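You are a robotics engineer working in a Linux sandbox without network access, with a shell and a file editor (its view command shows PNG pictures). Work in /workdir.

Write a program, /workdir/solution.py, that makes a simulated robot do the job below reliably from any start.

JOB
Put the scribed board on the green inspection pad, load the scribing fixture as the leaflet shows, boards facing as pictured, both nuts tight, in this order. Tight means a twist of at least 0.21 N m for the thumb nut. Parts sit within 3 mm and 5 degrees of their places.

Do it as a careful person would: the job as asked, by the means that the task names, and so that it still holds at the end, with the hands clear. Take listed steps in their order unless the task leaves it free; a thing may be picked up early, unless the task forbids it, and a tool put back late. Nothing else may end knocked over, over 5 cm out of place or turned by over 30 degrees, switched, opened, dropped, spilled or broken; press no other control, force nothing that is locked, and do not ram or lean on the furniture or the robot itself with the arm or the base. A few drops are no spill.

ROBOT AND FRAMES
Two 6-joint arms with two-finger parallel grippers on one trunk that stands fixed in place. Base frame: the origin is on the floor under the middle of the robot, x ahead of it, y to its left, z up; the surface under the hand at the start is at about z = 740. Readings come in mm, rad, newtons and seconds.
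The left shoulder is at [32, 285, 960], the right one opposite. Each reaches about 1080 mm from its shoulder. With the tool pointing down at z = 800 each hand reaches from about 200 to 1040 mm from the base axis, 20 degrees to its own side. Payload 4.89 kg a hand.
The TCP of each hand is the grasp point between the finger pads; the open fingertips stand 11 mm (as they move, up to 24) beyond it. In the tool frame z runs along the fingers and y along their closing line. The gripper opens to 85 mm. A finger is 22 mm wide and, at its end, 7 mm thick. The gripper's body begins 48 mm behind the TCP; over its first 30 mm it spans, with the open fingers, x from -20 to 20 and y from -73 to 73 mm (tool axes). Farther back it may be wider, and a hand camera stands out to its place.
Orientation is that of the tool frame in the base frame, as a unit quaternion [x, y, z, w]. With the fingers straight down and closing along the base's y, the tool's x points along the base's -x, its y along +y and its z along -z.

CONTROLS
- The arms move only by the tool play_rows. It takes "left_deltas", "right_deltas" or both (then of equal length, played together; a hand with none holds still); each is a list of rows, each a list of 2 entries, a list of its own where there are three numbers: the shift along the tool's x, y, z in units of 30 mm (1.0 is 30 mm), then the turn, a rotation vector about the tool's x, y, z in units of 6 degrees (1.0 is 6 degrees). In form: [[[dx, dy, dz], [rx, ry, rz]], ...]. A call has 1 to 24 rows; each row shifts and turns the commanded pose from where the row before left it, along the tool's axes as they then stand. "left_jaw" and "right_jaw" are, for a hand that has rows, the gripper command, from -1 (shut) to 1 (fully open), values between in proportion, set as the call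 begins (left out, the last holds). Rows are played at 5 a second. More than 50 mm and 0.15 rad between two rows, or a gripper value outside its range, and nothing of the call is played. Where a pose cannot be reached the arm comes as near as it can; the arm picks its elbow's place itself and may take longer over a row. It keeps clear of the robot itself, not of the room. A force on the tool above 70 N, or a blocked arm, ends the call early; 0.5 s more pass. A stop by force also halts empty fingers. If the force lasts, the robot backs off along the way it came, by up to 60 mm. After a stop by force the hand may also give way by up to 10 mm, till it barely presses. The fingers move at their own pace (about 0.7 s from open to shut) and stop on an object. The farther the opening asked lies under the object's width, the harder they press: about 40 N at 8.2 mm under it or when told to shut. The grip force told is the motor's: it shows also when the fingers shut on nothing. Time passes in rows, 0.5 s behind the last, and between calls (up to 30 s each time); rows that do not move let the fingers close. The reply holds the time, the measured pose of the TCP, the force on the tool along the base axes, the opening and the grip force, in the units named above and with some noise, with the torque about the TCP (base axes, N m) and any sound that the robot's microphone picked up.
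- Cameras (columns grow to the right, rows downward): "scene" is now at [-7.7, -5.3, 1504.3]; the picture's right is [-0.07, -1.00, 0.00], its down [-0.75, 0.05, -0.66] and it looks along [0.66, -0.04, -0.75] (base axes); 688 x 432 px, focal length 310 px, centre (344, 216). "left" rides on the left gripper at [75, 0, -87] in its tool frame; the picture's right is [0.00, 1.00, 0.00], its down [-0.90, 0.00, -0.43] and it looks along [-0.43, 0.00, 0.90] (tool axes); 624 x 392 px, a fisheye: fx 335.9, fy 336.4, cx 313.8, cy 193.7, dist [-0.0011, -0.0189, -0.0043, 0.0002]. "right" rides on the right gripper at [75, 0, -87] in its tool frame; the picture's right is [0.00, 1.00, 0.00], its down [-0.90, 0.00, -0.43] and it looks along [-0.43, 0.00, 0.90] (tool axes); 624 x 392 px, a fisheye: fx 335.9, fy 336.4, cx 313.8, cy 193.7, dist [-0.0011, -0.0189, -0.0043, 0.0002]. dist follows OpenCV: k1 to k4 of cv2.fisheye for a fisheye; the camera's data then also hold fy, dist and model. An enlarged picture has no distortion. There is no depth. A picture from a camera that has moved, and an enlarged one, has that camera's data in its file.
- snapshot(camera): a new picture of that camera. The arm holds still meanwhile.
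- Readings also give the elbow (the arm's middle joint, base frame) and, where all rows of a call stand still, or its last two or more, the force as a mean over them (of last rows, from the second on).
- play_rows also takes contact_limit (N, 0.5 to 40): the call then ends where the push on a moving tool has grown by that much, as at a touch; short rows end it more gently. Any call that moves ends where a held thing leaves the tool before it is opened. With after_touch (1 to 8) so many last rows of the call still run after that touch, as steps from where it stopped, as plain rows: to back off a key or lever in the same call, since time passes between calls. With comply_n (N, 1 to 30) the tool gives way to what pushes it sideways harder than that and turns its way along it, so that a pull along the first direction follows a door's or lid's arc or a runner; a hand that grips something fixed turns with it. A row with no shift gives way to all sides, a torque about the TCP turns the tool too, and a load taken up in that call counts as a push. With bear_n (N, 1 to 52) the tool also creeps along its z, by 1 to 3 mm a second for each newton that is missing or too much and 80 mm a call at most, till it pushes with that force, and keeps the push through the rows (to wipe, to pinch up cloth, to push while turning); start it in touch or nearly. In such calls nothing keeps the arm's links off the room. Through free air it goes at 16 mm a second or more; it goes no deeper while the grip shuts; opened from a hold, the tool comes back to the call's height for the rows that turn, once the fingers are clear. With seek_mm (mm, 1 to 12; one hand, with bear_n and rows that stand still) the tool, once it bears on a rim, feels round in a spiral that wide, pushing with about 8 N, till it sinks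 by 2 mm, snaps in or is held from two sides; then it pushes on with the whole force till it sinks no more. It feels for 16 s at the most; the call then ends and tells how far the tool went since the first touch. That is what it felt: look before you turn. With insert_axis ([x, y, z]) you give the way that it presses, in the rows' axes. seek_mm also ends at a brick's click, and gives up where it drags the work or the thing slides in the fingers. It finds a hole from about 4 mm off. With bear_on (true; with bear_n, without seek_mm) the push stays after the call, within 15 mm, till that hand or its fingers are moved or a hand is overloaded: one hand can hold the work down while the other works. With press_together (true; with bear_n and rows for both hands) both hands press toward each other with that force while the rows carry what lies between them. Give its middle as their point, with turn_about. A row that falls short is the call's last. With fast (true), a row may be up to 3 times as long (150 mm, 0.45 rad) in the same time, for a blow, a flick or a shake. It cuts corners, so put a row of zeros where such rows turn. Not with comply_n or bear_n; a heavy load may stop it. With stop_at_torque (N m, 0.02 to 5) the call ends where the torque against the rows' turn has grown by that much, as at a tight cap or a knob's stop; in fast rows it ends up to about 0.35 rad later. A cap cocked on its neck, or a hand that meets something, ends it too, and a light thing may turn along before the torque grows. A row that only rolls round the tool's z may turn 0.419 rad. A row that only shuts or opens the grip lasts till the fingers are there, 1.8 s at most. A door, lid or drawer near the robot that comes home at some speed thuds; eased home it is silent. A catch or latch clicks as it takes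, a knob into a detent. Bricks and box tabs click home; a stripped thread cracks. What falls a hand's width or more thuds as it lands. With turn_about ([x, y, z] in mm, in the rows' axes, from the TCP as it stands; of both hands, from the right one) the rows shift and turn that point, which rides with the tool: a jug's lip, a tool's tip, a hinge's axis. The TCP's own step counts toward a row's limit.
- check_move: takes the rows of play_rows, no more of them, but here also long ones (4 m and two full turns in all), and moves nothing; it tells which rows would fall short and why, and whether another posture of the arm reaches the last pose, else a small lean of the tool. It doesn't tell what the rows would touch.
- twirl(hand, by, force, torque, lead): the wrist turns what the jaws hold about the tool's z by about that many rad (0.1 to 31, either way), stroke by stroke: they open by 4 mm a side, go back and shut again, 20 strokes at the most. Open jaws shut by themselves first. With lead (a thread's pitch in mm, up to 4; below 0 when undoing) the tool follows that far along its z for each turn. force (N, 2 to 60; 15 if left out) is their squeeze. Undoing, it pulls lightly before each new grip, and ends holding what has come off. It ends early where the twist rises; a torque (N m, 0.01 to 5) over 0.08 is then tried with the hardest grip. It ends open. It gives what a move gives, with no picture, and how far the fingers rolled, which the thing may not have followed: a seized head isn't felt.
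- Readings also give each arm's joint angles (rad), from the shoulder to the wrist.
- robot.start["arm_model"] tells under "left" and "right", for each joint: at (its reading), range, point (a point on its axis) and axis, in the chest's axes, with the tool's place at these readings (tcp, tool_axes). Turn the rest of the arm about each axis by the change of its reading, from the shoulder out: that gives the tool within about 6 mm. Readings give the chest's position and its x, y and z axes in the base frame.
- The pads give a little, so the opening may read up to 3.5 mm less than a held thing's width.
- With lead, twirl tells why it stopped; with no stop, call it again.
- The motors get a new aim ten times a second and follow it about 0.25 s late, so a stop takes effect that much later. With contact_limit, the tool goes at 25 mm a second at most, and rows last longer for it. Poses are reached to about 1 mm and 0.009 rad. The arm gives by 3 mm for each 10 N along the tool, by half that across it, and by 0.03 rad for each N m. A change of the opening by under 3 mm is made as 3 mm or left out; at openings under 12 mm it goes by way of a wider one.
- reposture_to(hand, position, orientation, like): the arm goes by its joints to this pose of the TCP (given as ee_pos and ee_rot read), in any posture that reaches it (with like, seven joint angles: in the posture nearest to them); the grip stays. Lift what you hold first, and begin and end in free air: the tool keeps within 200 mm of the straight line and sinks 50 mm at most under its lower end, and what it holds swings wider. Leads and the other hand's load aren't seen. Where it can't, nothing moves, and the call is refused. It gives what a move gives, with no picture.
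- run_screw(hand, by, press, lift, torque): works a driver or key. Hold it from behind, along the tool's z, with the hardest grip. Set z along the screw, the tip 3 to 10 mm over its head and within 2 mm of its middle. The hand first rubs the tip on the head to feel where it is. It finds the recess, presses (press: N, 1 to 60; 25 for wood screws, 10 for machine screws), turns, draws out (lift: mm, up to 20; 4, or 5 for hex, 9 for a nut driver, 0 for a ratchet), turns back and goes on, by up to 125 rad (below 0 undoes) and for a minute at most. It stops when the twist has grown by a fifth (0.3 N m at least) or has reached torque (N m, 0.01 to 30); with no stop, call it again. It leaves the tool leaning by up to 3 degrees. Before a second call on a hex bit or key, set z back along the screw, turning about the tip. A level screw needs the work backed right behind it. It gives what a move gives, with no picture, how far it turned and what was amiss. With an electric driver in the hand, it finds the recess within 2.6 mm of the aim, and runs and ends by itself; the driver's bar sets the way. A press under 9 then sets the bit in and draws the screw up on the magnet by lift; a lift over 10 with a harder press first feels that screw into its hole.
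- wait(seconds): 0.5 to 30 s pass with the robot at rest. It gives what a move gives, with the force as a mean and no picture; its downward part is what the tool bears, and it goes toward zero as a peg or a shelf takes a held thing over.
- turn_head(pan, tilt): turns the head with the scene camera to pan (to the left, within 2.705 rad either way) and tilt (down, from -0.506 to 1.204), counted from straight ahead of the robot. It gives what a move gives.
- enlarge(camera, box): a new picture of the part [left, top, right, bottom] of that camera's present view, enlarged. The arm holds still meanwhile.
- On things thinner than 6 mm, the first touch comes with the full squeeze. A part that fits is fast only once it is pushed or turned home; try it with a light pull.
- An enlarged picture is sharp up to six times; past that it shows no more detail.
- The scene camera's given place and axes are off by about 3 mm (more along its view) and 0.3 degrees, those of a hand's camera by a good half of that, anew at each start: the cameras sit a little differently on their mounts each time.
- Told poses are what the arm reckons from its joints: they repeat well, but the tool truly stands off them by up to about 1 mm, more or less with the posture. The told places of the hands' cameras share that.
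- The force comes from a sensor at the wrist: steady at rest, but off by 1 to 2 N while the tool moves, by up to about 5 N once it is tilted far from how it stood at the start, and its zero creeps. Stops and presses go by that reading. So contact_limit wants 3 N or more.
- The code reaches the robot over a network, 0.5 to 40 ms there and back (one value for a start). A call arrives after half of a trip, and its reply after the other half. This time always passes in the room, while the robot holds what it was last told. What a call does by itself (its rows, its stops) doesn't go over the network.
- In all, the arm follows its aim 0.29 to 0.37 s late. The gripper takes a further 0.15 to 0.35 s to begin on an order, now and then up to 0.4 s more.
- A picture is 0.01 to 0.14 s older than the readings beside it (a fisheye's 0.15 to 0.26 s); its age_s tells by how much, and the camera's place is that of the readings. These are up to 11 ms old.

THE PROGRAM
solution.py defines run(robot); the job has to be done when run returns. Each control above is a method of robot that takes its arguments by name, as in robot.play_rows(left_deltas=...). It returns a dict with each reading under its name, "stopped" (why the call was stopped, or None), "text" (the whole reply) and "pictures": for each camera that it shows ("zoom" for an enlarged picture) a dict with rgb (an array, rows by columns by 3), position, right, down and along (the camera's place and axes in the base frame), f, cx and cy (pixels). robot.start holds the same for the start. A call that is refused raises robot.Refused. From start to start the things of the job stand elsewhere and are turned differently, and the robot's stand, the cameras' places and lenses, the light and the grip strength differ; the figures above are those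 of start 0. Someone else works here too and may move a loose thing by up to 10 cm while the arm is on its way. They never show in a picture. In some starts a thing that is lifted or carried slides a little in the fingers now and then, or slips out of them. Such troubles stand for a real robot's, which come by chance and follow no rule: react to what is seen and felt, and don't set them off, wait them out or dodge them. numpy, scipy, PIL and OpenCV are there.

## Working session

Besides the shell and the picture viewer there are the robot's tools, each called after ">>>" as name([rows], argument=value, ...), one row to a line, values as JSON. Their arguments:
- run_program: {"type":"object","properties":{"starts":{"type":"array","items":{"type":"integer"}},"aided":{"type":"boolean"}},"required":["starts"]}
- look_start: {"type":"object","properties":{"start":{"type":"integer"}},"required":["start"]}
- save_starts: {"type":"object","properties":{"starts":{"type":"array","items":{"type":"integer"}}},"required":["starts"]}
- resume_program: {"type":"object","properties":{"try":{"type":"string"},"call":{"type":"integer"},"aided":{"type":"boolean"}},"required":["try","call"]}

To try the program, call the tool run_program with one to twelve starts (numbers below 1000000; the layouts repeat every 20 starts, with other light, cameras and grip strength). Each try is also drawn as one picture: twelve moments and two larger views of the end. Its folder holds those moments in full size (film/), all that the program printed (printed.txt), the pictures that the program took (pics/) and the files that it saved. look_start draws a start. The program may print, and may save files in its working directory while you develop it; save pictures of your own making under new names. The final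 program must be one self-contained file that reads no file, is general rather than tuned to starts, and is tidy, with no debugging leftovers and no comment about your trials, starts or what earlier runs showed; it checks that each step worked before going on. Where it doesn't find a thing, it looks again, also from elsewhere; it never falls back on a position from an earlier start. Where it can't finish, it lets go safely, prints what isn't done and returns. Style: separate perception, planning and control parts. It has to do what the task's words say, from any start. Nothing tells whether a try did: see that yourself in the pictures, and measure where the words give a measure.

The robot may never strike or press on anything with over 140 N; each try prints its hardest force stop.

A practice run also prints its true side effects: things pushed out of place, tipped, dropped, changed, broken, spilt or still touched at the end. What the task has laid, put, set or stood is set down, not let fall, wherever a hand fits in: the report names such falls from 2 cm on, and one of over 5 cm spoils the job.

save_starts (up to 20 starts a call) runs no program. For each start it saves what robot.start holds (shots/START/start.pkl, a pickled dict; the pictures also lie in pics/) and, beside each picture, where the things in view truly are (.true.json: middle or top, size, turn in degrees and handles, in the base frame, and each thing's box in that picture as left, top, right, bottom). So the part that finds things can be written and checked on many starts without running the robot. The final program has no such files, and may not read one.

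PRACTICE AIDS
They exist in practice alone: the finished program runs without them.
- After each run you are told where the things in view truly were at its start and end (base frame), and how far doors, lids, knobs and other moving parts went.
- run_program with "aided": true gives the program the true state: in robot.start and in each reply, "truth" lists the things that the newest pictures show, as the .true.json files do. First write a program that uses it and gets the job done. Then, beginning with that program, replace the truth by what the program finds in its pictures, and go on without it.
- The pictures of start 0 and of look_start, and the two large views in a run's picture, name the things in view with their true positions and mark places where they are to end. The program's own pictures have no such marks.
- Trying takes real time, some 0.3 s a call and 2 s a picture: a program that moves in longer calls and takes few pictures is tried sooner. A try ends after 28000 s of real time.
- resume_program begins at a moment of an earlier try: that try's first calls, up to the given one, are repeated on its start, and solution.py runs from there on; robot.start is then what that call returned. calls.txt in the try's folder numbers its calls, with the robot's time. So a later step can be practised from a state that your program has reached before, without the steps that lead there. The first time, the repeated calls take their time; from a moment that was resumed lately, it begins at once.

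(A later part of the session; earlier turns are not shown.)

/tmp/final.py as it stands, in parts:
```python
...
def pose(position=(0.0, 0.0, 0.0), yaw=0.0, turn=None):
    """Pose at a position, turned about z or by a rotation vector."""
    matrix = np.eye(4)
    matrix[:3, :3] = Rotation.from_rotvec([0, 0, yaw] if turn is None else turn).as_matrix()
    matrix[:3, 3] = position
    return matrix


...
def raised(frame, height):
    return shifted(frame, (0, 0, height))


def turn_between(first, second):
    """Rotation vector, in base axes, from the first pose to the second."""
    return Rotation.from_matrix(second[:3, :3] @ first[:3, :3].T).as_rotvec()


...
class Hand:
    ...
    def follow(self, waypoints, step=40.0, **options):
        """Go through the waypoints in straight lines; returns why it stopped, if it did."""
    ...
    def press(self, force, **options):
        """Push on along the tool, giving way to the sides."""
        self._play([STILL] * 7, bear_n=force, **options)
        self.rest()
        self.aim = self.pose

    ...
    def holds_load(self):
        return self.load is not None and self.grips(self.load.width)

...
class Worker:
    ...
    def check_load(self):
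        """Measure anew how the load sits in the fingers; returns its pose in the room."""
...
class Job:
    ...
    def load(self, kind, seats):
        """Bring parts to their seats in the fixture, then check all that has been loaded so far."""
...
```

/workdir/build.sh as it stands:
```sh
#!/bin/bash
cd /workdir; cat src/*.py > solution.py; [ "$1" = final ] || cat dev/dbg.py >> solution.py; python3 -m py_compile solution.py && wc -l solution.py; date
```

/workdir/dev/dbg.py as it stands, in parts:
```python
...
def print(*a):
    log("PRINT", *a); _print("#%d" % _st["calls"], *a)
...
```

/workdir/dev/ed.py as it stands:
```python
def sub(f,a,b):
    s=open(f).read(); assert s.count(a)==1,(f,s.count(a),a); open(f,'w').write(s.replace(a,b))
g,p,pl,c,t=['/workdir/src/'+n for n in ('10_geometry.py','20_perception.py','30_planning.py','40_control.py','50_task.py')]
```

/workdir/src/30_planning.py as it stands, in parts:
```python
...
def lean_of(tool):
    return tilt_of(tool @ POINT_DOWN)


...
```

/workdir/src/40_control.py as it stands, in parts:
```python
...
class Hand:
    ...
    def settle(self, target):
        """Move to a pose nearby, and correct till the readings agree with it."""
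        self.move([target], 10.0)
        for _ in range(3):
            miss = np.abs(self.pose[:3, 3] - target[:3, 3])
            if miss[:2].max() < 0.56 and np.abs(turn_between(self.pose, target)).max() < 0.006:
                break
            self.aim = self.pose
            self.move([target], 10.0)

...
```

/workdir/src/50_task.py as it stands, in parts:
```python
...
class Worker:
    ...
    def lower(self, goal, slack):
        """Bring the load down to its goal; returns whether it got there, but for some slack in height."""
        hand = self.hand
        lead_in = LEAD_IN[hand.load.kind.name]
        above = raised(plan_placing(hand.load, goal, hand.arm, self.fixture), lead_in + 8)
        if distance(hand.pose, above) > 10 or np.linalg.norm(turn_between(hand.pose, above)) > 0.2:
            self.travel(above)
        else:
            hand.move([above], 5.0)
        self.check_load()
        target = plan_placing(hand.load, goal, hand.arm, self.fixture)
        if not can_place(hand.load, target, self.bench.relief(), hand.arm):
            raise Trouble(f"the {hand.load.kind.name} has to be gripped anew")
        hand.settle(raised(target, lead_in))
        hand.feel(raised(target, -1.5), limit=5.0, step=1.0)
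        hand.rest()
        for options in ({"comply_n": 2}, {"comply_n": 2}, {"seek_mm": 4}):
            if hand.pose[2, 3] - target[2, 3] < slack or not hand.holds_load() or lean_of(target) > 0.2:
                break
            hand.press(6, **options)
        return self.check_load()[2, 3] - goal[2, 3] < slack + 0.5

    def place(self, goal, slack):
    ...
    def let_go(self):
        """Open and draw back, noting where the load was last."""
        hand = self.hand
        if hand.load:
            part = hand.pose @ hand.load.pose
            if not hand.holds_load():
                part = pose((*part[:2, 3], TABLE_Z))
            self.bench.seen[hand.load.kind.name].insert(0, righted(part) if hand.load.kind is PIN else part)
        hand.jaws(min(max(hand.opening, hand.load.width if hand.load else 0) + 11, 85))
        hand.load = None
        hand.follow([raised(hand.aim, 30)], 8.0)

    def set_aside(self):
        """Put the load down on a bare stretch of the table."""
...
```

```bash
cd /workdir && sed -n 400,560p runs/036_start50/calls.txt | awk '{printf "%s:%s:%s  ", $1,$2,substr($4,1,4)} END {print ""}'; python3 - <<'E'
import json,glob,numpy as np
for f in sorted(glob.glob('runs/036_start50/pics/*zoom.json')):
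    n=int(f.split('/')[-1][:3])
    if n>=355 or n<110:
        j=json.load(open(f)); print(n, np.round(j['position']), np.round(j['along'],2))
E
```

```text
400:538.0:wait  401:538.0:enla  402:539.2:play  403:540.2:wait  404:541.3:wait  405:542.1:play  406:543.1:wait  407:544.7:play  408:548.1:play  409:548.1:enla  410:551.1:play  411:551.2:enla  412:552.4:play  413:552.4:enla  414:556.8:play  415:556.8:enla  416:558.0:play  417:558.0:enla  418:559.2:play  419:559.2:enla  420:563.2:play  421:564.2:wait  422:565.8:play  423:565.9:enla  424:566.9:play  425:569.3:play  426:570.5:play  427:571.5:wait  428:573.1:play  429:573.2:enla  430:578.7:play  431:579.5:play  432:579.5:enla  433:580.6:play  434:581.6:play  435:585.0:play  436:586.0:wait  437:586.0:enla  438:626.1:twir  439:626.1:enla  440:627.2:play  441:628.2:play  442:629.2:play  443:630.2:play  444:683.4:twir  445:683.4:enla  446:684.5:play  447:685.5:play  448:748.5:twir  449:748.5:enla  450:749.6:play  451:750.4:play  452:788.4:twir  453:788.4:enla  454:792.1:play  455:793.1:play  456:794.1:play  457:795.1:play  458:796.1:play  459:797.1:wait  460:798.4:play  461:799.4:wait  462:800.2:play  463:801.4:play  464:802.4:wait  465:803.6:play  466:804.6:wait  467:806.2:play  468:806.2:enla  469:808.6:play  470:808.7:enla  471:810.1:play  472:811.1:wait  473:813.3:play  474:813.4:enla  475:814.6:play  476:814.6:enla  477:817.7:play  478:817.8:enla  479:819.0:play  480:819.0:enla  481:820.2:play  482:820.2:enla  483:824.3:play  484:825.3:wait  485:826.9:play  486:826.9:enla  487:828.0:play  488:829.0:play  489:830.0:play  490:831.0:play  491:833.4:play  492:834.6:play  493:835.6:wait  494:837.2:play  495:837.3:enla  496:840.8:play  497:840.8:enla  498:841.9:play  499:842.9:play  500:843.9:play  501:847.4:play  502:848.4:wait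  503:848.4:enla  504:888.5:twir  505:888.5:enla  506:889.6:play  507:890.6:play  508:945.0:twir  509:945.0:enla  510:946.1:play  511:947.1:play  512:1008.7:twir  513:1008.7:enla  514:1009.8:play  515:1010.8:play  516:1047.7:twir  517:1047.7:enla  518:1050.6:play  519:1051.6:play  520:1052.6:wait  521:1054.6:play  522:1055.6:wait  523:1056.4:play  524:1057.2:play  525:1058.0:play  526:1058.8:play  527:1059.6:play  528:1060.4:play  529:1061.2:play  530:1062.6:play  531:1063.6:wait  532:1064.8:play  533:1065.9:wait  534:1067.5:play  535:1067.5:enla  536:1069.9:play  537:1069.9:enla  538:1071.8:play  539:1076.0:play  540:1077.0:wait  541:1078.4:play  542:1079.5:wait  543:1080.3:play  544:1081.5:play  545:1082.5:wait  546:1083.7:play  547:1084.7:wait  548:1086.3:play  549:1086.3:enla  550:1087.7:play  551:1088.8:wait  552:1093.3:play  553:1096.2:play  554:1096.2:enla  555:1097.4:play  556:1097.4:enla  557:1099.1:play  558:1099.1:enla  559:1102.8:play  
6 [  -8.    0. 1504.] [ 0.66  0.   -0.75]
7 [  -8.    0. 1504.] [ 0.66  0.   -0.75]
8 [  -8.    0. 1504.] [ 0.66  0.   -0.75]
13 [ 628.   32. 1001.] [ 0.43 -0.   -0.9 ]
16 [684. -41. 981.] [ 0.11  0.41 -0.9 ]
18 [684. 104. 981.] [ 0.11 -0.42 -0.9 ]
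21 [629. -48. 962.] [ 0.43 -0.   -0.9 ]
23 [629. 112. 961.] [ 0.43 -0.   -0.9 ]
25 [630.  32. 941.] [ 0.43 -0.   -0.9 ]
39 [ 630.   30. 1003.] [ 0.43 -0.   -0.9 ]
42 [684. -42. 983.] [ 0.11  0.41 -0.9 ]
44 [685. 102. 983.] [ 0.11 -0.42 -0.9 ]
47 [630. -51. 963.] [ 0.43 -0.   -0.9 ]
49 [630. 110. 962.] [ 0.43 -0.   -0.9 ]
51 [630.  30. 942.] [ 0.43 -0.   -0.9 ]
64 [479.  71. 998.] [ 0.43  0.   -0.9 ]
66 [480.  -9. 998.] [ 0.43  0.   -0.9 ]
68 [609. -12. 998.] [ 0.43  0.   -0.9 ]
70 [609.  68. 998.] [ 0.43  0.   -0.9 ]
77 [477.  68. 998.] [ 0.43 -0.   -0.9 ]
79 [477. -12. 998.] [ 0.43 -0.   -0.9 ]
81 [488.  27. 892.] [ 0.43 -0.   -0.9 ]
84 [592.  -7. 998.] [ 0.43 -0.   -0.9 ]
86 [592.  72. 998.] [ 0.43 -0.   -0.9 ]
91 [602.  28. 889.] [ 0.43 -0.   -0.9 ]
101 [604.  29. 887.] [ 0.43  0.01 -0.9 ]
103 [489.  30. 864.] [ 0.42 -0.01 -0.91]
109 [489.  30. 852.] [ 0.43 -0.02 -0.9 ]
358 [ 406. -154.  912.] [ 0.43 -0.   -0.9 ]
367 [ 406. -156.  897.] [ 0.43  0.01 -0.9 ]
369 [691. -86. 913.] [ 0.43  0.01 -0.91]
374 [691. -85. 890.] [ 0.43  0.01 -0.9 ]
378 [691. -85. 919.] [ 0.43  0.01 -0.9 ]
379 [691. -85. 919.] [ 0.43  0.01 -0.9 ]
381 [586. 141. 946.] [ 0.43  0.   -0.9 ]
386 [602.  92. 914.] [ 0.43  0.   -0.9 ]
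388 [603.  28. 913.] [ 0.43  0.   -0.9 ]
390 [603. -36. 913.] [ 0.43  0.   -0.9 ]
392 [674.  92. 914.] [ 0.43  0.   -0.9 ]
394 [675.  29. 914.] [ 0.43  0.   -0.9 ]
396 [675. -36. 913.] [ 0.43  0.   -0.9 ]
398 [ 724. -298. 1038.] [ 0.43  0.   -0.9 ]
400 [ 723. -378. 1038.] [ 0.43  0.   -0.9 ]
404 [ 762. -401.  893.] [ 0.27  0.33 -0.9 ]
414 [ 761. -400.  879.] [ 0.27  0.33 -0.9 ]
417 [713. 103. 928.] [-0.   -0.42 -0.91]
432 [714. 104. 893.] [-0.   -0.41 -0.91]
437 [714. 103. 921.] [-0.02 -0.41 -0.91]
441 [639. 143. 933.] [ 0.42 -0.01 -0.91]
446 [ 463. -181.  997.] [ 0.42 -0.01 -0.91]
454 [638. 142. 936.] [ 0.43  0.   -0.9 ]
457 [ 468. -186.  998.] [ 0.43  0.   -0.9 ]
459 [ 468. -265.  998.] [ 0.43  0.   -0.9 ]
461 [ 468. -263.  953.] [ 0.43  0.   -0.9 ]
463 [ 418. -224.  953.] [ 0.43  0.   -0.9 ]
465 [ 467. -184.  953.] [ 0.43  0.   -0.9 ]
469 [ 476. -222.  879.] [ 0.43 -0.01 -0.9 ]
475 [ 477. -221.  874.] [ 0.43 -0.01 -0.9 ]
478 [637. 143. 916.] [ 0.42  0.   -0.91]
484 [640. 143. 896.] [ 0.41 -0.   -0.91]
487 [648. 113. 896.] [ 0.37  0.16 -0.91]
494 [747. 211. 890.] [-0.19 -0.39 -0.9 ]
499 [694. 215. 888.] [ 0.11 -0.42 -0.9 ]
504 [693. 215. 888.] [ 0.12 -0.41 -0.9 ]
519 [651. 101. 917.] [ 0.36  0.23 -0.9 ]
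521 [638. -84. 935.] [ 0.43 -0.01 -0.9 ]
525 [ 432. -114.  999.] [ 0.43 -0.01 -0.9 ]
527 [ 432. -193.  999.] [ 0.43 -0.01 -0.9 ]
529 [ 432. -193.  954.] [ 0.43 -0.01 -0.9 ]
531 [ 382. -153.  954.] [ 0.43 -0.01 -0.9 ]
533 [ 432. -113.  954.] [ 0.43 -0.01 -0.9 ]
537 [ 443. -155.  880.] [ 0.43  0.   -0.9 ]
547 [ 443. -156.  874.] [ 0.43  0.01 -0.9 ]
549 [637. -83. 915.] [ 0.42  0.   -0.91]
555 [640. -83. 897.] [ 0.41  0.   -0.91]
558 [ 648. -114.  895.] [ 0.38  0.18 -0.91]
563 [746. -14. 890.] [-0.18 -0.4  -0.9 ]
568 [696. -10. 889.] [ 0.11 -0.43 -0.9 ]
572 [657. -34. 886.] [ 0.33 -0.28 -0.9 ]
591 [639. -96. 916.] [ 0.42  0.07 -0.9 ]
593 [638. 142. 934.] [ 0.43 -0.   -0.9 ]
605 [650. 101. 916.] [ 0.36  0.24 -0.9 ]
610 [479.  68. 996.] [ 0.43  0.   -0.9 ]
612 [479. -12. 996.] [ 0.43  0.   -0.9 ]
614 [489.  29. 891.] [ 0.44  0.   -0.9 ]
```

```bash
cd /workdir && ./build.sh
```

```text
2156 solution.py
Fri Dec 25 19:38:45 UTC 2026
```

>>> run_program(starts=[50], aided=true)

```text
start 50: the program ran to its end; ended at 1158 s after 597 calls; force stops 0; side effects: none; picture: runs/037_start50/film.png
truly, at the start (base frame, mm): scribed board middle [679.0, 30.0, 765.0], turned -90.0 degrees; green inspection pad top [565.0, 30.0, 742.0], turned 90.0 degrees; small copper board middle [722.0, 425.0, 759.0], turned -118.0 degrees; small copper board middle [690.0, 370.0, 759.0], turned 58.0 degrees; small copper board middle [658.0, 315.0, 759.0], turned -123.0 degrees; small copper board middle [660.0, 461.0, 759.0], turned 63.0 degrees; small copper board middle [628.0, 406.0, 759.0], turned -119.0 degrees; small copper board middle [595.0, 351.0, 759.0], turned 57.0 degrees; window mask middle [810.0, -341.0, 755.0], turned 51.0 degrees; locating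 pin middle [482.0, -154.0, 766.0], turned 93.0 degrees; locating pin middle [484.0, -198.0, 766.0], turned 93.0 degrees; thumb nut middle [554.0, -222.0, 747.0], turned 100.0 degrees; thumb nut middle [520.0, -154.0, 747.0], turned 130.0 degrees; pin holder middle [486.0, -225.0, 748.0], turned -87.0 degrees; feed plate middle [659.0, 388.0, 749.0], turned -120.0 degrees; leaflet middle [946.0, 63.0, 873.0], turned -89.0 degrees
truly, at the end (base frame, mm): scribed board middle [565.0, 29.0, 743.0], turned -89.0 degrees; green inspection pad top [565.0, 30.0, 742.0], turned 90.0 degrees; small copper board middle [679.0, -34.0, 765.0], turned -90.0 degrees; small copper board middle [679.0, 94.0, 765.0], turned -90.0 degrees; small copper board middle [679.0, 30.0, 765.0], turned -90.0 degrees; small copper board middle [751.0, 94.0, 765.0], turned -90.0 degrees; small copper board middle [751.0, 30.0, 765.0], turned -90.0 degrees; small copper board middle [751.0, -34.0, 765.0], turned -90.0 degrees; window mask middle [715.0, 29.0, 780.0], turned 90.0 degrees; locating pin middle [767.0, -83.0, 776.0], turned 92.0 degrees; locating pin middle [663.0, 143.0, 776.0], turned 93.0 degrees; thumb nut middle [715.0, 143.0, 779.0], turned 0.0 degrees; thumb nut middle [715.0, -83.0, 779.0], turned 11.0 degrees; pin holder middle [486.0, -225.0, 748.0], turned -87.0 degrees; feed plate middle [659.0, 388.0, 749.0], turned -120.0 degrees
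#381 Trying again: the right hand did not arrive: stopped in row 4 (right hand): the held thing left the tool; the commanded pose is now the measured one
#407 Trying again: the right hand did not arrive: stopped in row 21 (right hand): the held thing left the tool; the commanded pose is now the measured one
```

```bash
cd /workdir && python3 - <<'E'
import cv2,numpy as np,json
ims=[]
for n in (404,414,417,432,437,441):
    im=cv2.imread('runs/036_start50/pics/%03d_zoom.png'%n); j=json.load(open('runs/036_start50/pics/%03d_zoom.json'%n))
    print(n,im.shape,np.round(j['position'],1),np.round(j['along'],3),np.round(j['right'],3))
    s=min(600/im.shape[1],400/im.shape[0]); im=cv2.resize(im,None,fx=s,fy=s,interpolation=cv2.INTER_AREA)
    c=np.zeros((400,600,3),np.uint8); c[:im.shape[0],:im.shape[1]]=im; cv2.putText(c,str(n),(5,20),0,0.7,(0,255,255),2); ims.append(c)
cv2.imwrite('/tmp/m.png',np.vstack([np.hstack(ims[:3]),np.hstack(ims[3:])]))
E
grep -n "mask" runs/037_start50/log.txt | cut -c1-230 | head -30
```

```text
404 (624, 624, 3) [ 762.1 -400.6  893. ] [ 0.27   0.333 -0.903] [-0.77   0.638  0.004]
414 (624, 624, 3) [ 761.  -400.   878.8] [ 0.27   0.333 -0.904] [-0.77   0.638  0.004]
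417 (624, 624, 3) [713.1 102.6 927.5] [-0.001 -0.422 -0.906] [ 1.     0.003 -0.002]
432 (624, 624, 3) [714.2 104.3 892.7] [-0.004 -0.414 -0.91 ] [ 1.    -0.017  0.004]
437 (624, 624, 3) [714.2 103.4 920.7] [-0.017 -0.414 -0.91 ] [ 1.    -0.03  -0.006]
441 (624, 624, 3) [639.1 142.8 932.8] [ 0.424 -0.01  -0.906] [ 0.017  1.    -0.003]
1:#7 5s survey [713.67 32.67 764.00|0.0 0.0 0.0] {'board0': [678.0, 33.0], 'board1': [659.0, 463.0], 'board2': [627.0, 407.0], 'board3': [657.0, 316.0], 'board4': [721.0, 427.0], 'board5': [689.0, 371.0], 'board6': [572.0, 367.0],
133:#367 477s recognise mask [ 808. -336.] 120.0 ['[809.27 -341.80 745.79|-0.2 0.3 -39.6] 1.00'] cpu 0.56
134:#367 477s grasp window mask [809.27 -341.80 745.79|0.0 0.0 -39.6] -> [809.27 -341.80 772.94|0.0 0.0 50.4] dz 27.15 [12.0, 24.0, 0.0] ov -0.0 cpu 0.03
135:#371 483s measure mask [809.39 -341.57 746.39|0.1 0.1 -39.6] rel [-0.06 0.26 0.61|0.1 0.1 -0.0] [1.0] tool [0.82 -0.62 -59.00|0.3 0.0 -89.7] open 24.1
137:#380 494s measure mask [809.63 -341.71 764.50|-0.0 0.0 -39.6] rel [0.30 0.23 0.30|-0.1 0.2 -0.0] [0.96] tool [0.34 0.29 -26.50|-0.1 0.3 -90.2] open 14.0
141:#387 503s measure mask None rel None [0.0, 0.11] tool None open 22.8
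143:#393 510s recognise mask [ 796. -342.] 120.0 ['[811.17 -342.46 746.12|-0.3 0.7 -39.6] 0.99'] cpu 0.53
144:#393 510s grasp window mask [811.17 -342.46 746.12|0.0 0.0 -39.6] -> [811.17 -342.46 773.27|0.0 0.0 -129.6] dz 27.15 [12.0, 24.0, 0.0] ov -0.0 cpu 0.03
145:#397 517s measure mask [811.31 -342.58 746.44|-0.2 0.1 -39.7] rel [0.18 -0.00 0.32|-0.2 0.1 -0.0] [1.0] tool [-0.38 1.20 -59.06|0.1 0.1 90.0] open 24.1
147:#406 528s measure mask [810.70 -342.55 764.32|-0.1 0.1 -39.8] rel [-0.53 -0.01 0.08|-0.1 0.1 -0.1] [1.0] tool [-0.09 -0.11 -26.68|0.1 0.1 89.9] open 14.0
151:#413 542s measure mask None rel None [0.0, 0.17] tool None open 22.8
153:#419 547s recognise mask [ 705. -122.] 120.0 ['[709.94 -163.72 775.34|14.8 0.5 -19.6] 0.99', '[769.70 -80.13 770.26|1.0 17.1 70.7] 0.22'] cpu 9.86
154:#419 547s grasp window mask [709.94 -163.72 775.34|14.8 0.5 -19.6] -> [707.82 -170.31 801.59|-0.5 14.8 -109.6] dz 26.25 [12.0, 24.0, 0.0] ov -0.0 cpu 0.03
155:#423 564s measure mask [710.19 -163.62 776.97|14.7 0.3 -19.6] rel [0.19 0.59 1.53|-0.1 -0.2 0.1] [1.0] tool [11.48 -0.05 -69.00|-0.2 -0.1 89.8] open 23.4
157:#429 573s measure mask [710.10 -163.68 795.47|14.6 0.1 -19.6] rel [0.47 -1.39 -4.02|-0.1 -0.2 -0.0] [0.76, 0.99] tool [1.79 -0.38 -29.93|0.2 -0.0 89.9] open 14.0
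158:#431 577s measure mask [715.33 30.41 811.04|0.2 0.0 -0.2] rel [-0.03 0.35 -0.34|0.0 0.1 -0.1] [1.0] tool [1.44 -0.41 -30.26|0.3 0.1 89.8] open 14.0
160:#437 589s measure mask [714.15 29.33 772.53|-0.4 0.0 -0.1] rel [0.06 0.01 0.07|0.0 -0.1 0.1] [1.0] tool [1.43 -0.35 -30.19|0.3 0.0 89.9] open 14.0
161:#441 593s measure mask [714.13 29.17 772.69|-0.0 0.1 -0.1] rel [0.08 -0.41 0.33|-0.1 -0.0 0.0] [0.96] tool [1.44 -0.56 -59.73|0.5 0.2 89.9] open 24.5
```

View /tmp/m.png

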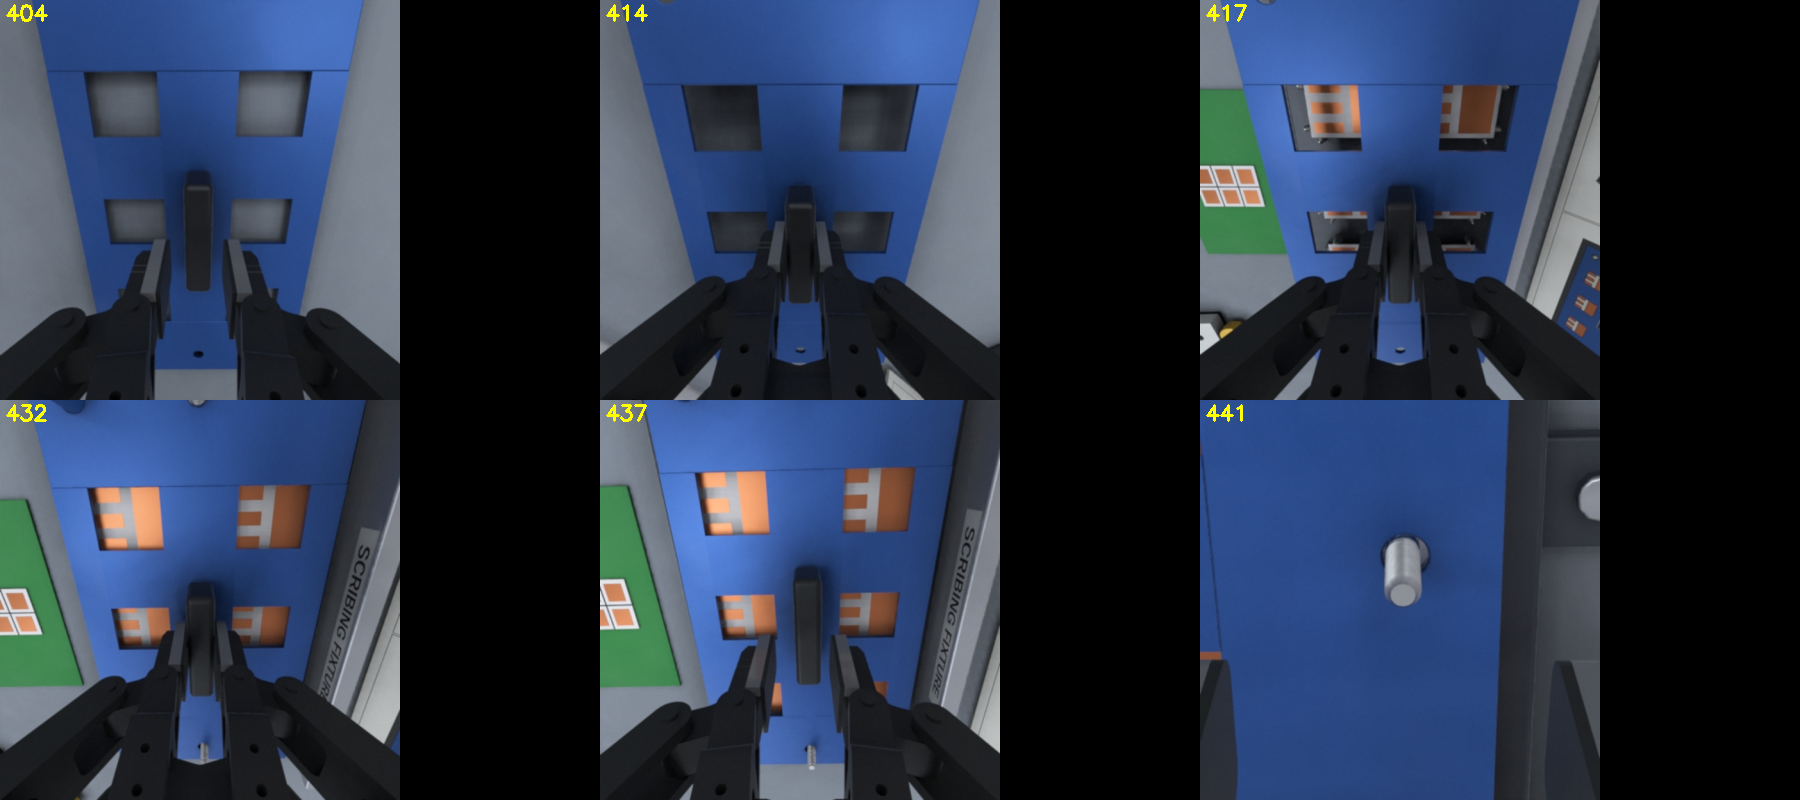

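```bash
cd /workdir && grep -c MISS runs/029_*/log.txt runs/032_*/log.txt runs/037_*/log.txt | tr '\n' ' '; grep -h MISS runs/029_*/log.txt runs/032_*/log.txt runs/037_*/log.txt | head; echo; grep -h -B3 -A3 " press " runs/029_*/log.txt runs/032_*/log.txt runs/037_*/log.txt | cut -c1-220 | head -60
```

```text
runs/029_start20/log.txt:0 runs/029_start26/log.txt:0 runs/029_start27/log.txt:0 runs/029_start29/log.txt:0 runs/029_start30/log.txt:1 runs/029_start31/log.txt:2 runs/029_start32/log.txt:4 runs/029_start33/log.txt:0 runs/029_start35/log.txt:0 runs/029_start37/log.txt:0 runs/029_start38/log.txt:6 runs/029_start39/log.txt:0 runs/032_start20/log.txt:0 runs/032_start26/log.txt:4 runs/032_start27/log.txt:1 runs/032_start31/log.txt:0 runs/032_start35/log.txt:4 runs/032_start37/log.txt:0 runs/037_start50/log.txt:4 #350 494s MISS right [ 2.34 -0.94 -2.58] [662.76 143.34 818.48|-0.4 0.3 0.0]
#344 494s MISS right [-0.62 -0.04 -4.01] [713.12 94.34 857.81|0.0 0.0 -0.0]
#349 500s MISS right [-0.07 -0.37 -3.55] [729.07 45.37 825.35|0.0 -0.0 0.0]
#370 512s MISS right [ 1.63 -1.67 -4.2 ] [732.87 -367.53 950.00|-0.0 0.0 0.0]
#373 514s MISS right [ 2.23 -0.77 -4.3 ] [732.87 -447.53 950.00|0.0 0.0 0.0]
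#378 523s MISS right [ 1.7  -0.44 -4.98] [742.50 -407.46 806.08|0.0 0.0 81.8]
#381 526s MISS right [ 2.01 -0.57 -5.06] [742.09 -407.33 806.26|-0.0 0.0 81.8]
#129 186s MISS left [3.4  0.64 1.01] [751.10 -84.54 790.59|0.3 0.3 0.0]
#318 439s MISS right [ 0.  -0.1 -3.5] [661.00 93.80 832.60|0.1 0.1 0.5]
#322 444s MISS right [-1.19  0.26 -4.7 ] [545.39 -156.66 910.00|0.0 0.0 0.0]

#328 473s measure pin [644.42 -195.19 806.48|0.2 0.0 0.1] rel [0.09 0.93 0.53|0.0 0.0 0.0] [0.74] tool [-0.05 1.04 -5.21|0.5 -0.3 0.0] open 10.0
#330 477s measure pin [816.63 -130.57 821.31|0.2 0.1 0.1] rel [0.01 0.32 -0.08|0.1 0.0 -0.0] [0.77] tool [-0.04 1.36 -5.28|0.6 -0.3 0.0] open 10.0
#334 483s feel True [-0.21  0.45 13.19] [-0.7  0.9  0.1]
#337 487s press (6,) {'comply_n': 2} [817.00 -132.50 803.60|-0.2 0.2 -0.3] [-4.   0.4  5.6]
#338 487s measure pin [816.98 -131.32 797.96|0.3 -0.0 -0.3] rel [0.03 -0.17 -0.35|-0.1 0.0 0.0] [0.76] tool [-0.00 1.20 -5.63|0.5 -0.2 0.0] open 10.0
#342 491s measure pin [816.94 -131.76 797.97|0.1 0.0 -0.0] rel [-0.00 -0.02 0.45|0.0 0.0 -0.0] [0.82] tool [0.10 1.07 -32.83|0.3 -0.1 0.3] open 21.6
#343 491s measure pin [816.94 -131.74 797.88|0.1 0.0 -0.0] rel [-0.00 -0.00 0.36|0.0 0.0 -0.0] [0.82] tool [0.10 1.09 -32.91|0.3 -0.1 0.3] open 21.6
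--
#338 475s measure pin [611.72 -246.97 806.56|-0.1 0.1 0.3] rel [0.12 -0.48 0.31|-0.1 0.1 0.0] [0.73] tool [-0.07 -0.87 -4.44|-0.1 -0.1 -0.0] open 10.0
#340 479s measure pin [766.02 -132.96 823.05|-0.1 0.1 0.5] rel [0.00 0.11 0.40|0.0 0.0 -0.0] [0.73] tool [-0.07 -0.76 -4.05|-0.1 -0.0 -0.0] open 10.0
#344 484s feel True [-0.33  0.08 13.32] [ 0.4 -0.1 -0.1]
#347 488s press (6,) {'comply_n': 2} [766.40 -133.20 802.90|-0.0 0.0 -0.2] [-0.3 -0.8  7.6]
#348 488s measure pin [766.40 -133.96 798.91|-0.1 0.0 -0.2] rel [0.08 0.00 0.06|-0.1 0.0 0.0] [0.73] tool [0.00 -0.76 -3.99|-0.1 0.0 -0.0] open 10.0
#352 493s measure pin [766.64 -133.62 798.28|0.0 0.0 -0.0] rel [0.09 0.31 0.14|0.0 0.0 -0.0] [0.89] tool [0.14 -0.42 -31.42|0.0 0.0 0.2] open 20.8
#353 493s measure pin [766.65 -133.62 798.33|0.0 0.0 -0.0] rel [0.10 0.31 0.19|0.0 0.0 -0.0] [0.88] tool [0.15 -0.42 -31.37|0.0 0.0 0.2] open 20.8
--
#381 514s measure mask [835.78 -396.13 763.60|-0.0 0.0 -86.3] rel [0.64 -0.05 0.33|0.1 -0.1 -0.1] [0.97] tool [-0.17 -0.67 -26.70|-0.3 -0.1 -90.0] open 14.1
#384 523s measure mask [714.43 27.50 811.91|-0.1 -0.0 -179.8] rel [-0.84 1.13 -0.09|0.1 0.1 0.0] [1.0] tool [0.96 0.16 -26.79|-0.2 0.0 -90.0] open 14.1
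#387 535s feel True [ 0.23  0.18 14.56] [-0.2  0.5 -0.9]
#390 539s press (6,) {'comply_n': 2} [715.90 28.20 811.90|0.2 -0.5 90.0] [-0.4  0.7  3.8]
#392 542s press (6,) {'comply_n': 2} [715.90 28.20 811.90|0.2 -0.5 90.0] [0.1 0.9 3.3]
#393 547s STOP stopped in row 7 (right hand): it sank and bears again, or is held from two sides; the commanded pose is now the measured one [440.1, 399.3, 1100.5] [715.7, 31.4, 797.4]
#394 548s press (6,) {'seek_mm': 4} [715.70 31.30 797.70|-0.6 6.4 90.2] [-0.2  1.3 -1.8]
#395 548s measure mask [715.70 27.67 771.91|0.4 -0.2 -0.1] rel [-0.10 -1.69 0.75|7.0 0.3 -0.3] [0.31, 1.0] tool [-0.73 0.27 -26.03|6.8 0.4 -90.3] open 14.1
#400 556s measure mask [715.49 28.07 771.45|-0.0 0.0 -0.1] rel [0.47 -0.80 -0.61|-0.0 0.0 0.0] [0.97] tool [0.49 -0.97 -61.05|-0.3 0.0 0.1] open 25.5
#404 560s measure nut None rel None [0.0, 0.0] tool None open 40.5
--
#410 592s measure nut [489.85 -240.29 772.49|-0.3 -0.5 0.9] rel [0.40 0.58 -0.31|-0.4 -0.5 -0.0] [0.93] tool [0.46 0.60 -13.81|-0.3 -0.5 -0.0] open 27.5
#412 598s measure nut [663.15 94.36 813.77|-0.1 -0.1 0.2] rel [-0.14 0.38 0.08|-0.2 -0.3 -0.0] [0.92] tool [0.32 0.98 -13.74|-0.5 -0.8 -0.0] open 27.5
#417 605s feel True [-0.01  0.1   5.96] [ 1.2  0.  -1. ]
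#420 609s press (6,) {'comply_n': 2} [663.80 93.20 807.30|0.5 0.2 -0.3] [2.7 0.  3.9]
#421 609s measure nut [664.90 94.19 793.16|-0.4 -0.8 -0.4] rel [0.82 -0.09 -0.42|-0.4 -0.2 -0.0] [0.92] tool [1.15 0.89 -14.14|-0.8 -1.0 -0.0] open 27.5
#422 651s twirl {'by': 9, 'force': 15, 'torque': 0.3, 'lead': 1.0} None [665.30 93.10 805.80|1.0 0.4 24.4] ['fingers rolled: 9.006', 'strokes: 5']
#423 651s measure nut [664.65 94.39 791.95|0.6 -0.7 0.1] rel [0.71 0.29 4.84|0.5 -0.7 -0.0] [0.12, 0.84] tool [0.03 1.20 -13.88|-0.2 -1.5 -24.3] open 42.2
--
#304 418s measure pin [535.60 -237.22 806.06|-0.0 0.0 -0.1] rel [0.04 -0.27 -0.29|-0.0 0.0 -0.0] [0.85] tool [1.01 0.08 -4.94|-0.1 -0.1 -0.0] open 10.0
#306 423s measure pin [661.14 94.16 822.81|0.0 0.0 -0.1] rel [0.05 -0.22 -0.14|0.0 0.0 -0.0] [0.92] tool [1.05 -0.15 -5.09|-0.1 -0.1 -0.0] open 10.0
#311 430s feel True [-0.05  0.15 12.37] [ 0.  -0.4 -0.6]
#314 434s press (6,) {'comply_n': 2} [661.00 93.80 802.60|0.1 0.1 0.5] [-2.1 -2.1  8.5]
#315 434s measure pin [662.11 94.12 797.96|0.0 0.1 0.5] rel [0.07 0.44 0.45|0.0 0.0 -0.0] [0.83] tool [1.13 0.30 -4.64|-0.1 -0.0 -0.0] open 10.0
#318 439s MISS right [ 0.  -0.1 -3.5] [661.00 93.80 832.60|0.1 0.1 0.5]
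#319 439s measure pin [662.10 93.94 797.36|0.0 0.0 -0.0] rel [-0.09 0.33 -0.78|-0.0 -0.0 -0.0] [0.84] tool [1.17 0.17 -31.74|-0.1 -0.1 -0.5] open 20.4
--
#380 514s measure mask [810.44 -388.55 765.02|-0.0 0.0 79.9] rel [-0.51 -0.11 0.41|-0.2 -0.0 -0.2] [1.0] tool [0.41 -0.13 -26.39|0.1 0.1 90.0] open 13.9
#383 521s measure mask [713.97 -19.72 811.72|0.0 0.1 -0.1] rel [-1.13 -0.65 0.11|-0.1 0.0 0.1] [1.0] tool [1.07 -1.26 -26.27|-0.1 0.1 90.1] open 13.9
#386 531s feel True [-0.13 -0.36 23.87] [ 0.4 -0.6 -2.3]
#389 535s press (6,) {'comply_n': 2} [712.90 -20.20 816.10|-0.9 1.2 89.8] [0.1 0.4 1.1]
#391 538s press (6,) {'comply_n': 2} [713.20 -19.90 814.80|-1.0 1.3 89.8] [-0.4  0.9  1.8]
#392 544s STOP stopped in row 7 (right hand): it sank and bears again, or is held from two sides; the commanded pose is now the measured one [440.2, 398.5, 1099.0] [715.2, -22.0, 799.4]
#393 545s press (6,) {'seek_mm': 4} [715.30 -21.90 799.60|1.6 -5.8 90.1] [-0.5 -0.7 -1.7]
#394 545s measure mask [713.73 -18.51 773.49|0.2 -1.0 -180.0] rel [2.09 0.34 -0.07|6.1 0.5 -0.2] [0.37, 0.96] tool [0.72 0.83 -26.35|6.0 0.6 89.9] open 13.9
#399 553s measure mask [713.73 -18.75 771.80|0.0 0.0 0.1] rel [-0.39 0.65 -0.55|0.0 -0.0 0.1] [0.97] tool [-0.35 0.97 -60.00|0.1 -0.1 0.2] open 24.5
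#403 557s measure nut None rel None [0.0, 0.0] tool None open 40.5
--
#115 156s measure board [530.60 237.55 777.86|0.6 -0.0 153.3] rel [0.07 0.51 -0.17|0.6 -0.0 -0.1] [1.0] tool [0.53 0.07 -15.34|0.2 -0.3 -0.0] open 38.1
#117 161s measure board [751.35 -34.07 784.05|-0.0 -0.3 0.2] rel [-0.28 -0.05 0.09|0.1 -0.0 -0.1] [1.0] tool [0.25 0.02 -15.25|0.3 -0.3 -0.1] open 38.1
#119 165s feel False [-0.2   0.01  3.12] [ 0.3  0.5 -0.3]
#122 169s press (6,) {'comply_n': 2} [751.10 -34.40 781.40|-0.3 0.0 0.3] [-0.5  0.7  4.3]
#123 169s measure board [751.43 -34.25 766.11|-0.0 -0.2 0.3] rel [0.08 0.22 -0.04|0.0 0.0 0.0] [1.0] tool [0.33 0.24 -15.29|0.3 -0.2 -0.1] open 38.1
#127 174s measure board [751.65 -34.25 765.88|-0.0 -0.2 0.3] rel [0.36 0.13 -0.35|-0.0 -0.1 0.3] [1.0] tool [0.34 -0.09 -42.82|0.3 -0.2 -0.1] open 48.6
```

```bash
cd /workdir && python3 - <<'E'
import sys; sys.path.insert(0,'dev')
from ed import *
sub(c,"""            if miss[:2].max() < 0.56 and np.abs(turn_between(self.pose, target)).max() < 0.006:
""","""            if np.all(miss < (0.56, 0.56, 1.5)) and np.abs(turn_between(self.pose, target)).max() < 0.006:
""")
sub(t,"""        for options in ({"comply_n": 2}, {"comply_n": 2}, {"seek_mm": 4}):
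            if hand.pose[2, 3] - target[2, 3] < slack or not hand.holds_load() or lean_of(target) > 0.2:
                break
            hand.press(6, **options)
        return self.check_load()[2, 3] - goal[2, 3] < slack + 0.5
""","""        height = self.check_load()[2, 3] - goal[2, 3]
        for options in ({"comply_n": 2}, {"comply_n": 2}, {"seek_mm": 4}):
            if min(height, hand.pose[2, 3] - target[2, 3]) < slack or lean_of(target) > 0.2:
                break
            hand.press(6, **options)
            height = self.check_load()[2, 3] - goal[2, 3]
        return height < slack + 0.5
""")
sub(t,"""        hand.load = None
        hand.follow([raised(hand.aim, 30)], 8.0)
""","""        hand.load = None
        hand.follow([raised(hand.aim, 30)], 8.0)
        hand.aim = hand.pose
""")
E
grep -n "def measure" -A32 src/20_perception.py; ./build.sh
```

```text
593:def measure(view, kind, expected, guided=False):
594-    """The pose of a part that should be near the expected one, or None.
595-
596-    A pin shows too little to tell all of its pose: it either rests on something
597-    or, guided by the fingers or a bush, can only be off along its length.
598-    """
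599-    if kind is PIN:
600-        fit = fit_pin([view], expected, SLIDING if guided else ROLLING if tilt_of(expected) > LYING else ON_TABLE)
601-    else:
602-        fit = fit_part([view], kind, expected, NEARBY, (2, 1, 0.5))
603-        if fit.support < SURE or tilt_of(inverse(expected) @ fit.pose) > 0.03:
604-            wider = fit_part([view], kind, expected, ANYHOW, (6, 4, 2, 2, 1, 1, 0.5))
605-            fit = wider if wider.support > fit.support + 0.03 else fit
606-    return fit.pose if fit.support >= kind.support else None
607-
608-
609-def explain(views, view, kind, hint):
610-    """The best fit for a pattern found in one of the views: lying level if it does, else anyhow."""
611-    def starts():
612-        if kind is not PIN:
613-            for height in kind.heights:
614-                yield pose(view.at_height(hint[:3, 3], TABLE_Z + height), yaw_of(hint))
615-        cell = max(1.5, 0.035 * kind.size[1])
616-        places = np.array([view.at_height(hint[:3, 3], z) for z in np.arange(TABLE_Z + 2, TABLE_Z + 52, 2.5 * cell)])
617-        turns = [pose(yaw=yaw_of(hint)) @ turn for turn in kind.attitudes]
618-        outline = lying_pin_outline if kind is PIN else kind.outline
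619-        for found in sweep(views, outline, middle_of(kind), turns, places, cell)[:8]:
620-            yield found.pose
621-
622-    best = Fit(hint, 0.0, 0.0)
623-    for start in starts():
624-        fit = fit_part(views, kind, start, ANYHOW if kind.attitudes else ON_TABLE, (4, 3, 2, 1, 0.6))
625-        if kind is PIN:
2159 solution.py
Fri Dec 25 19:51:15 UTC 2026
```

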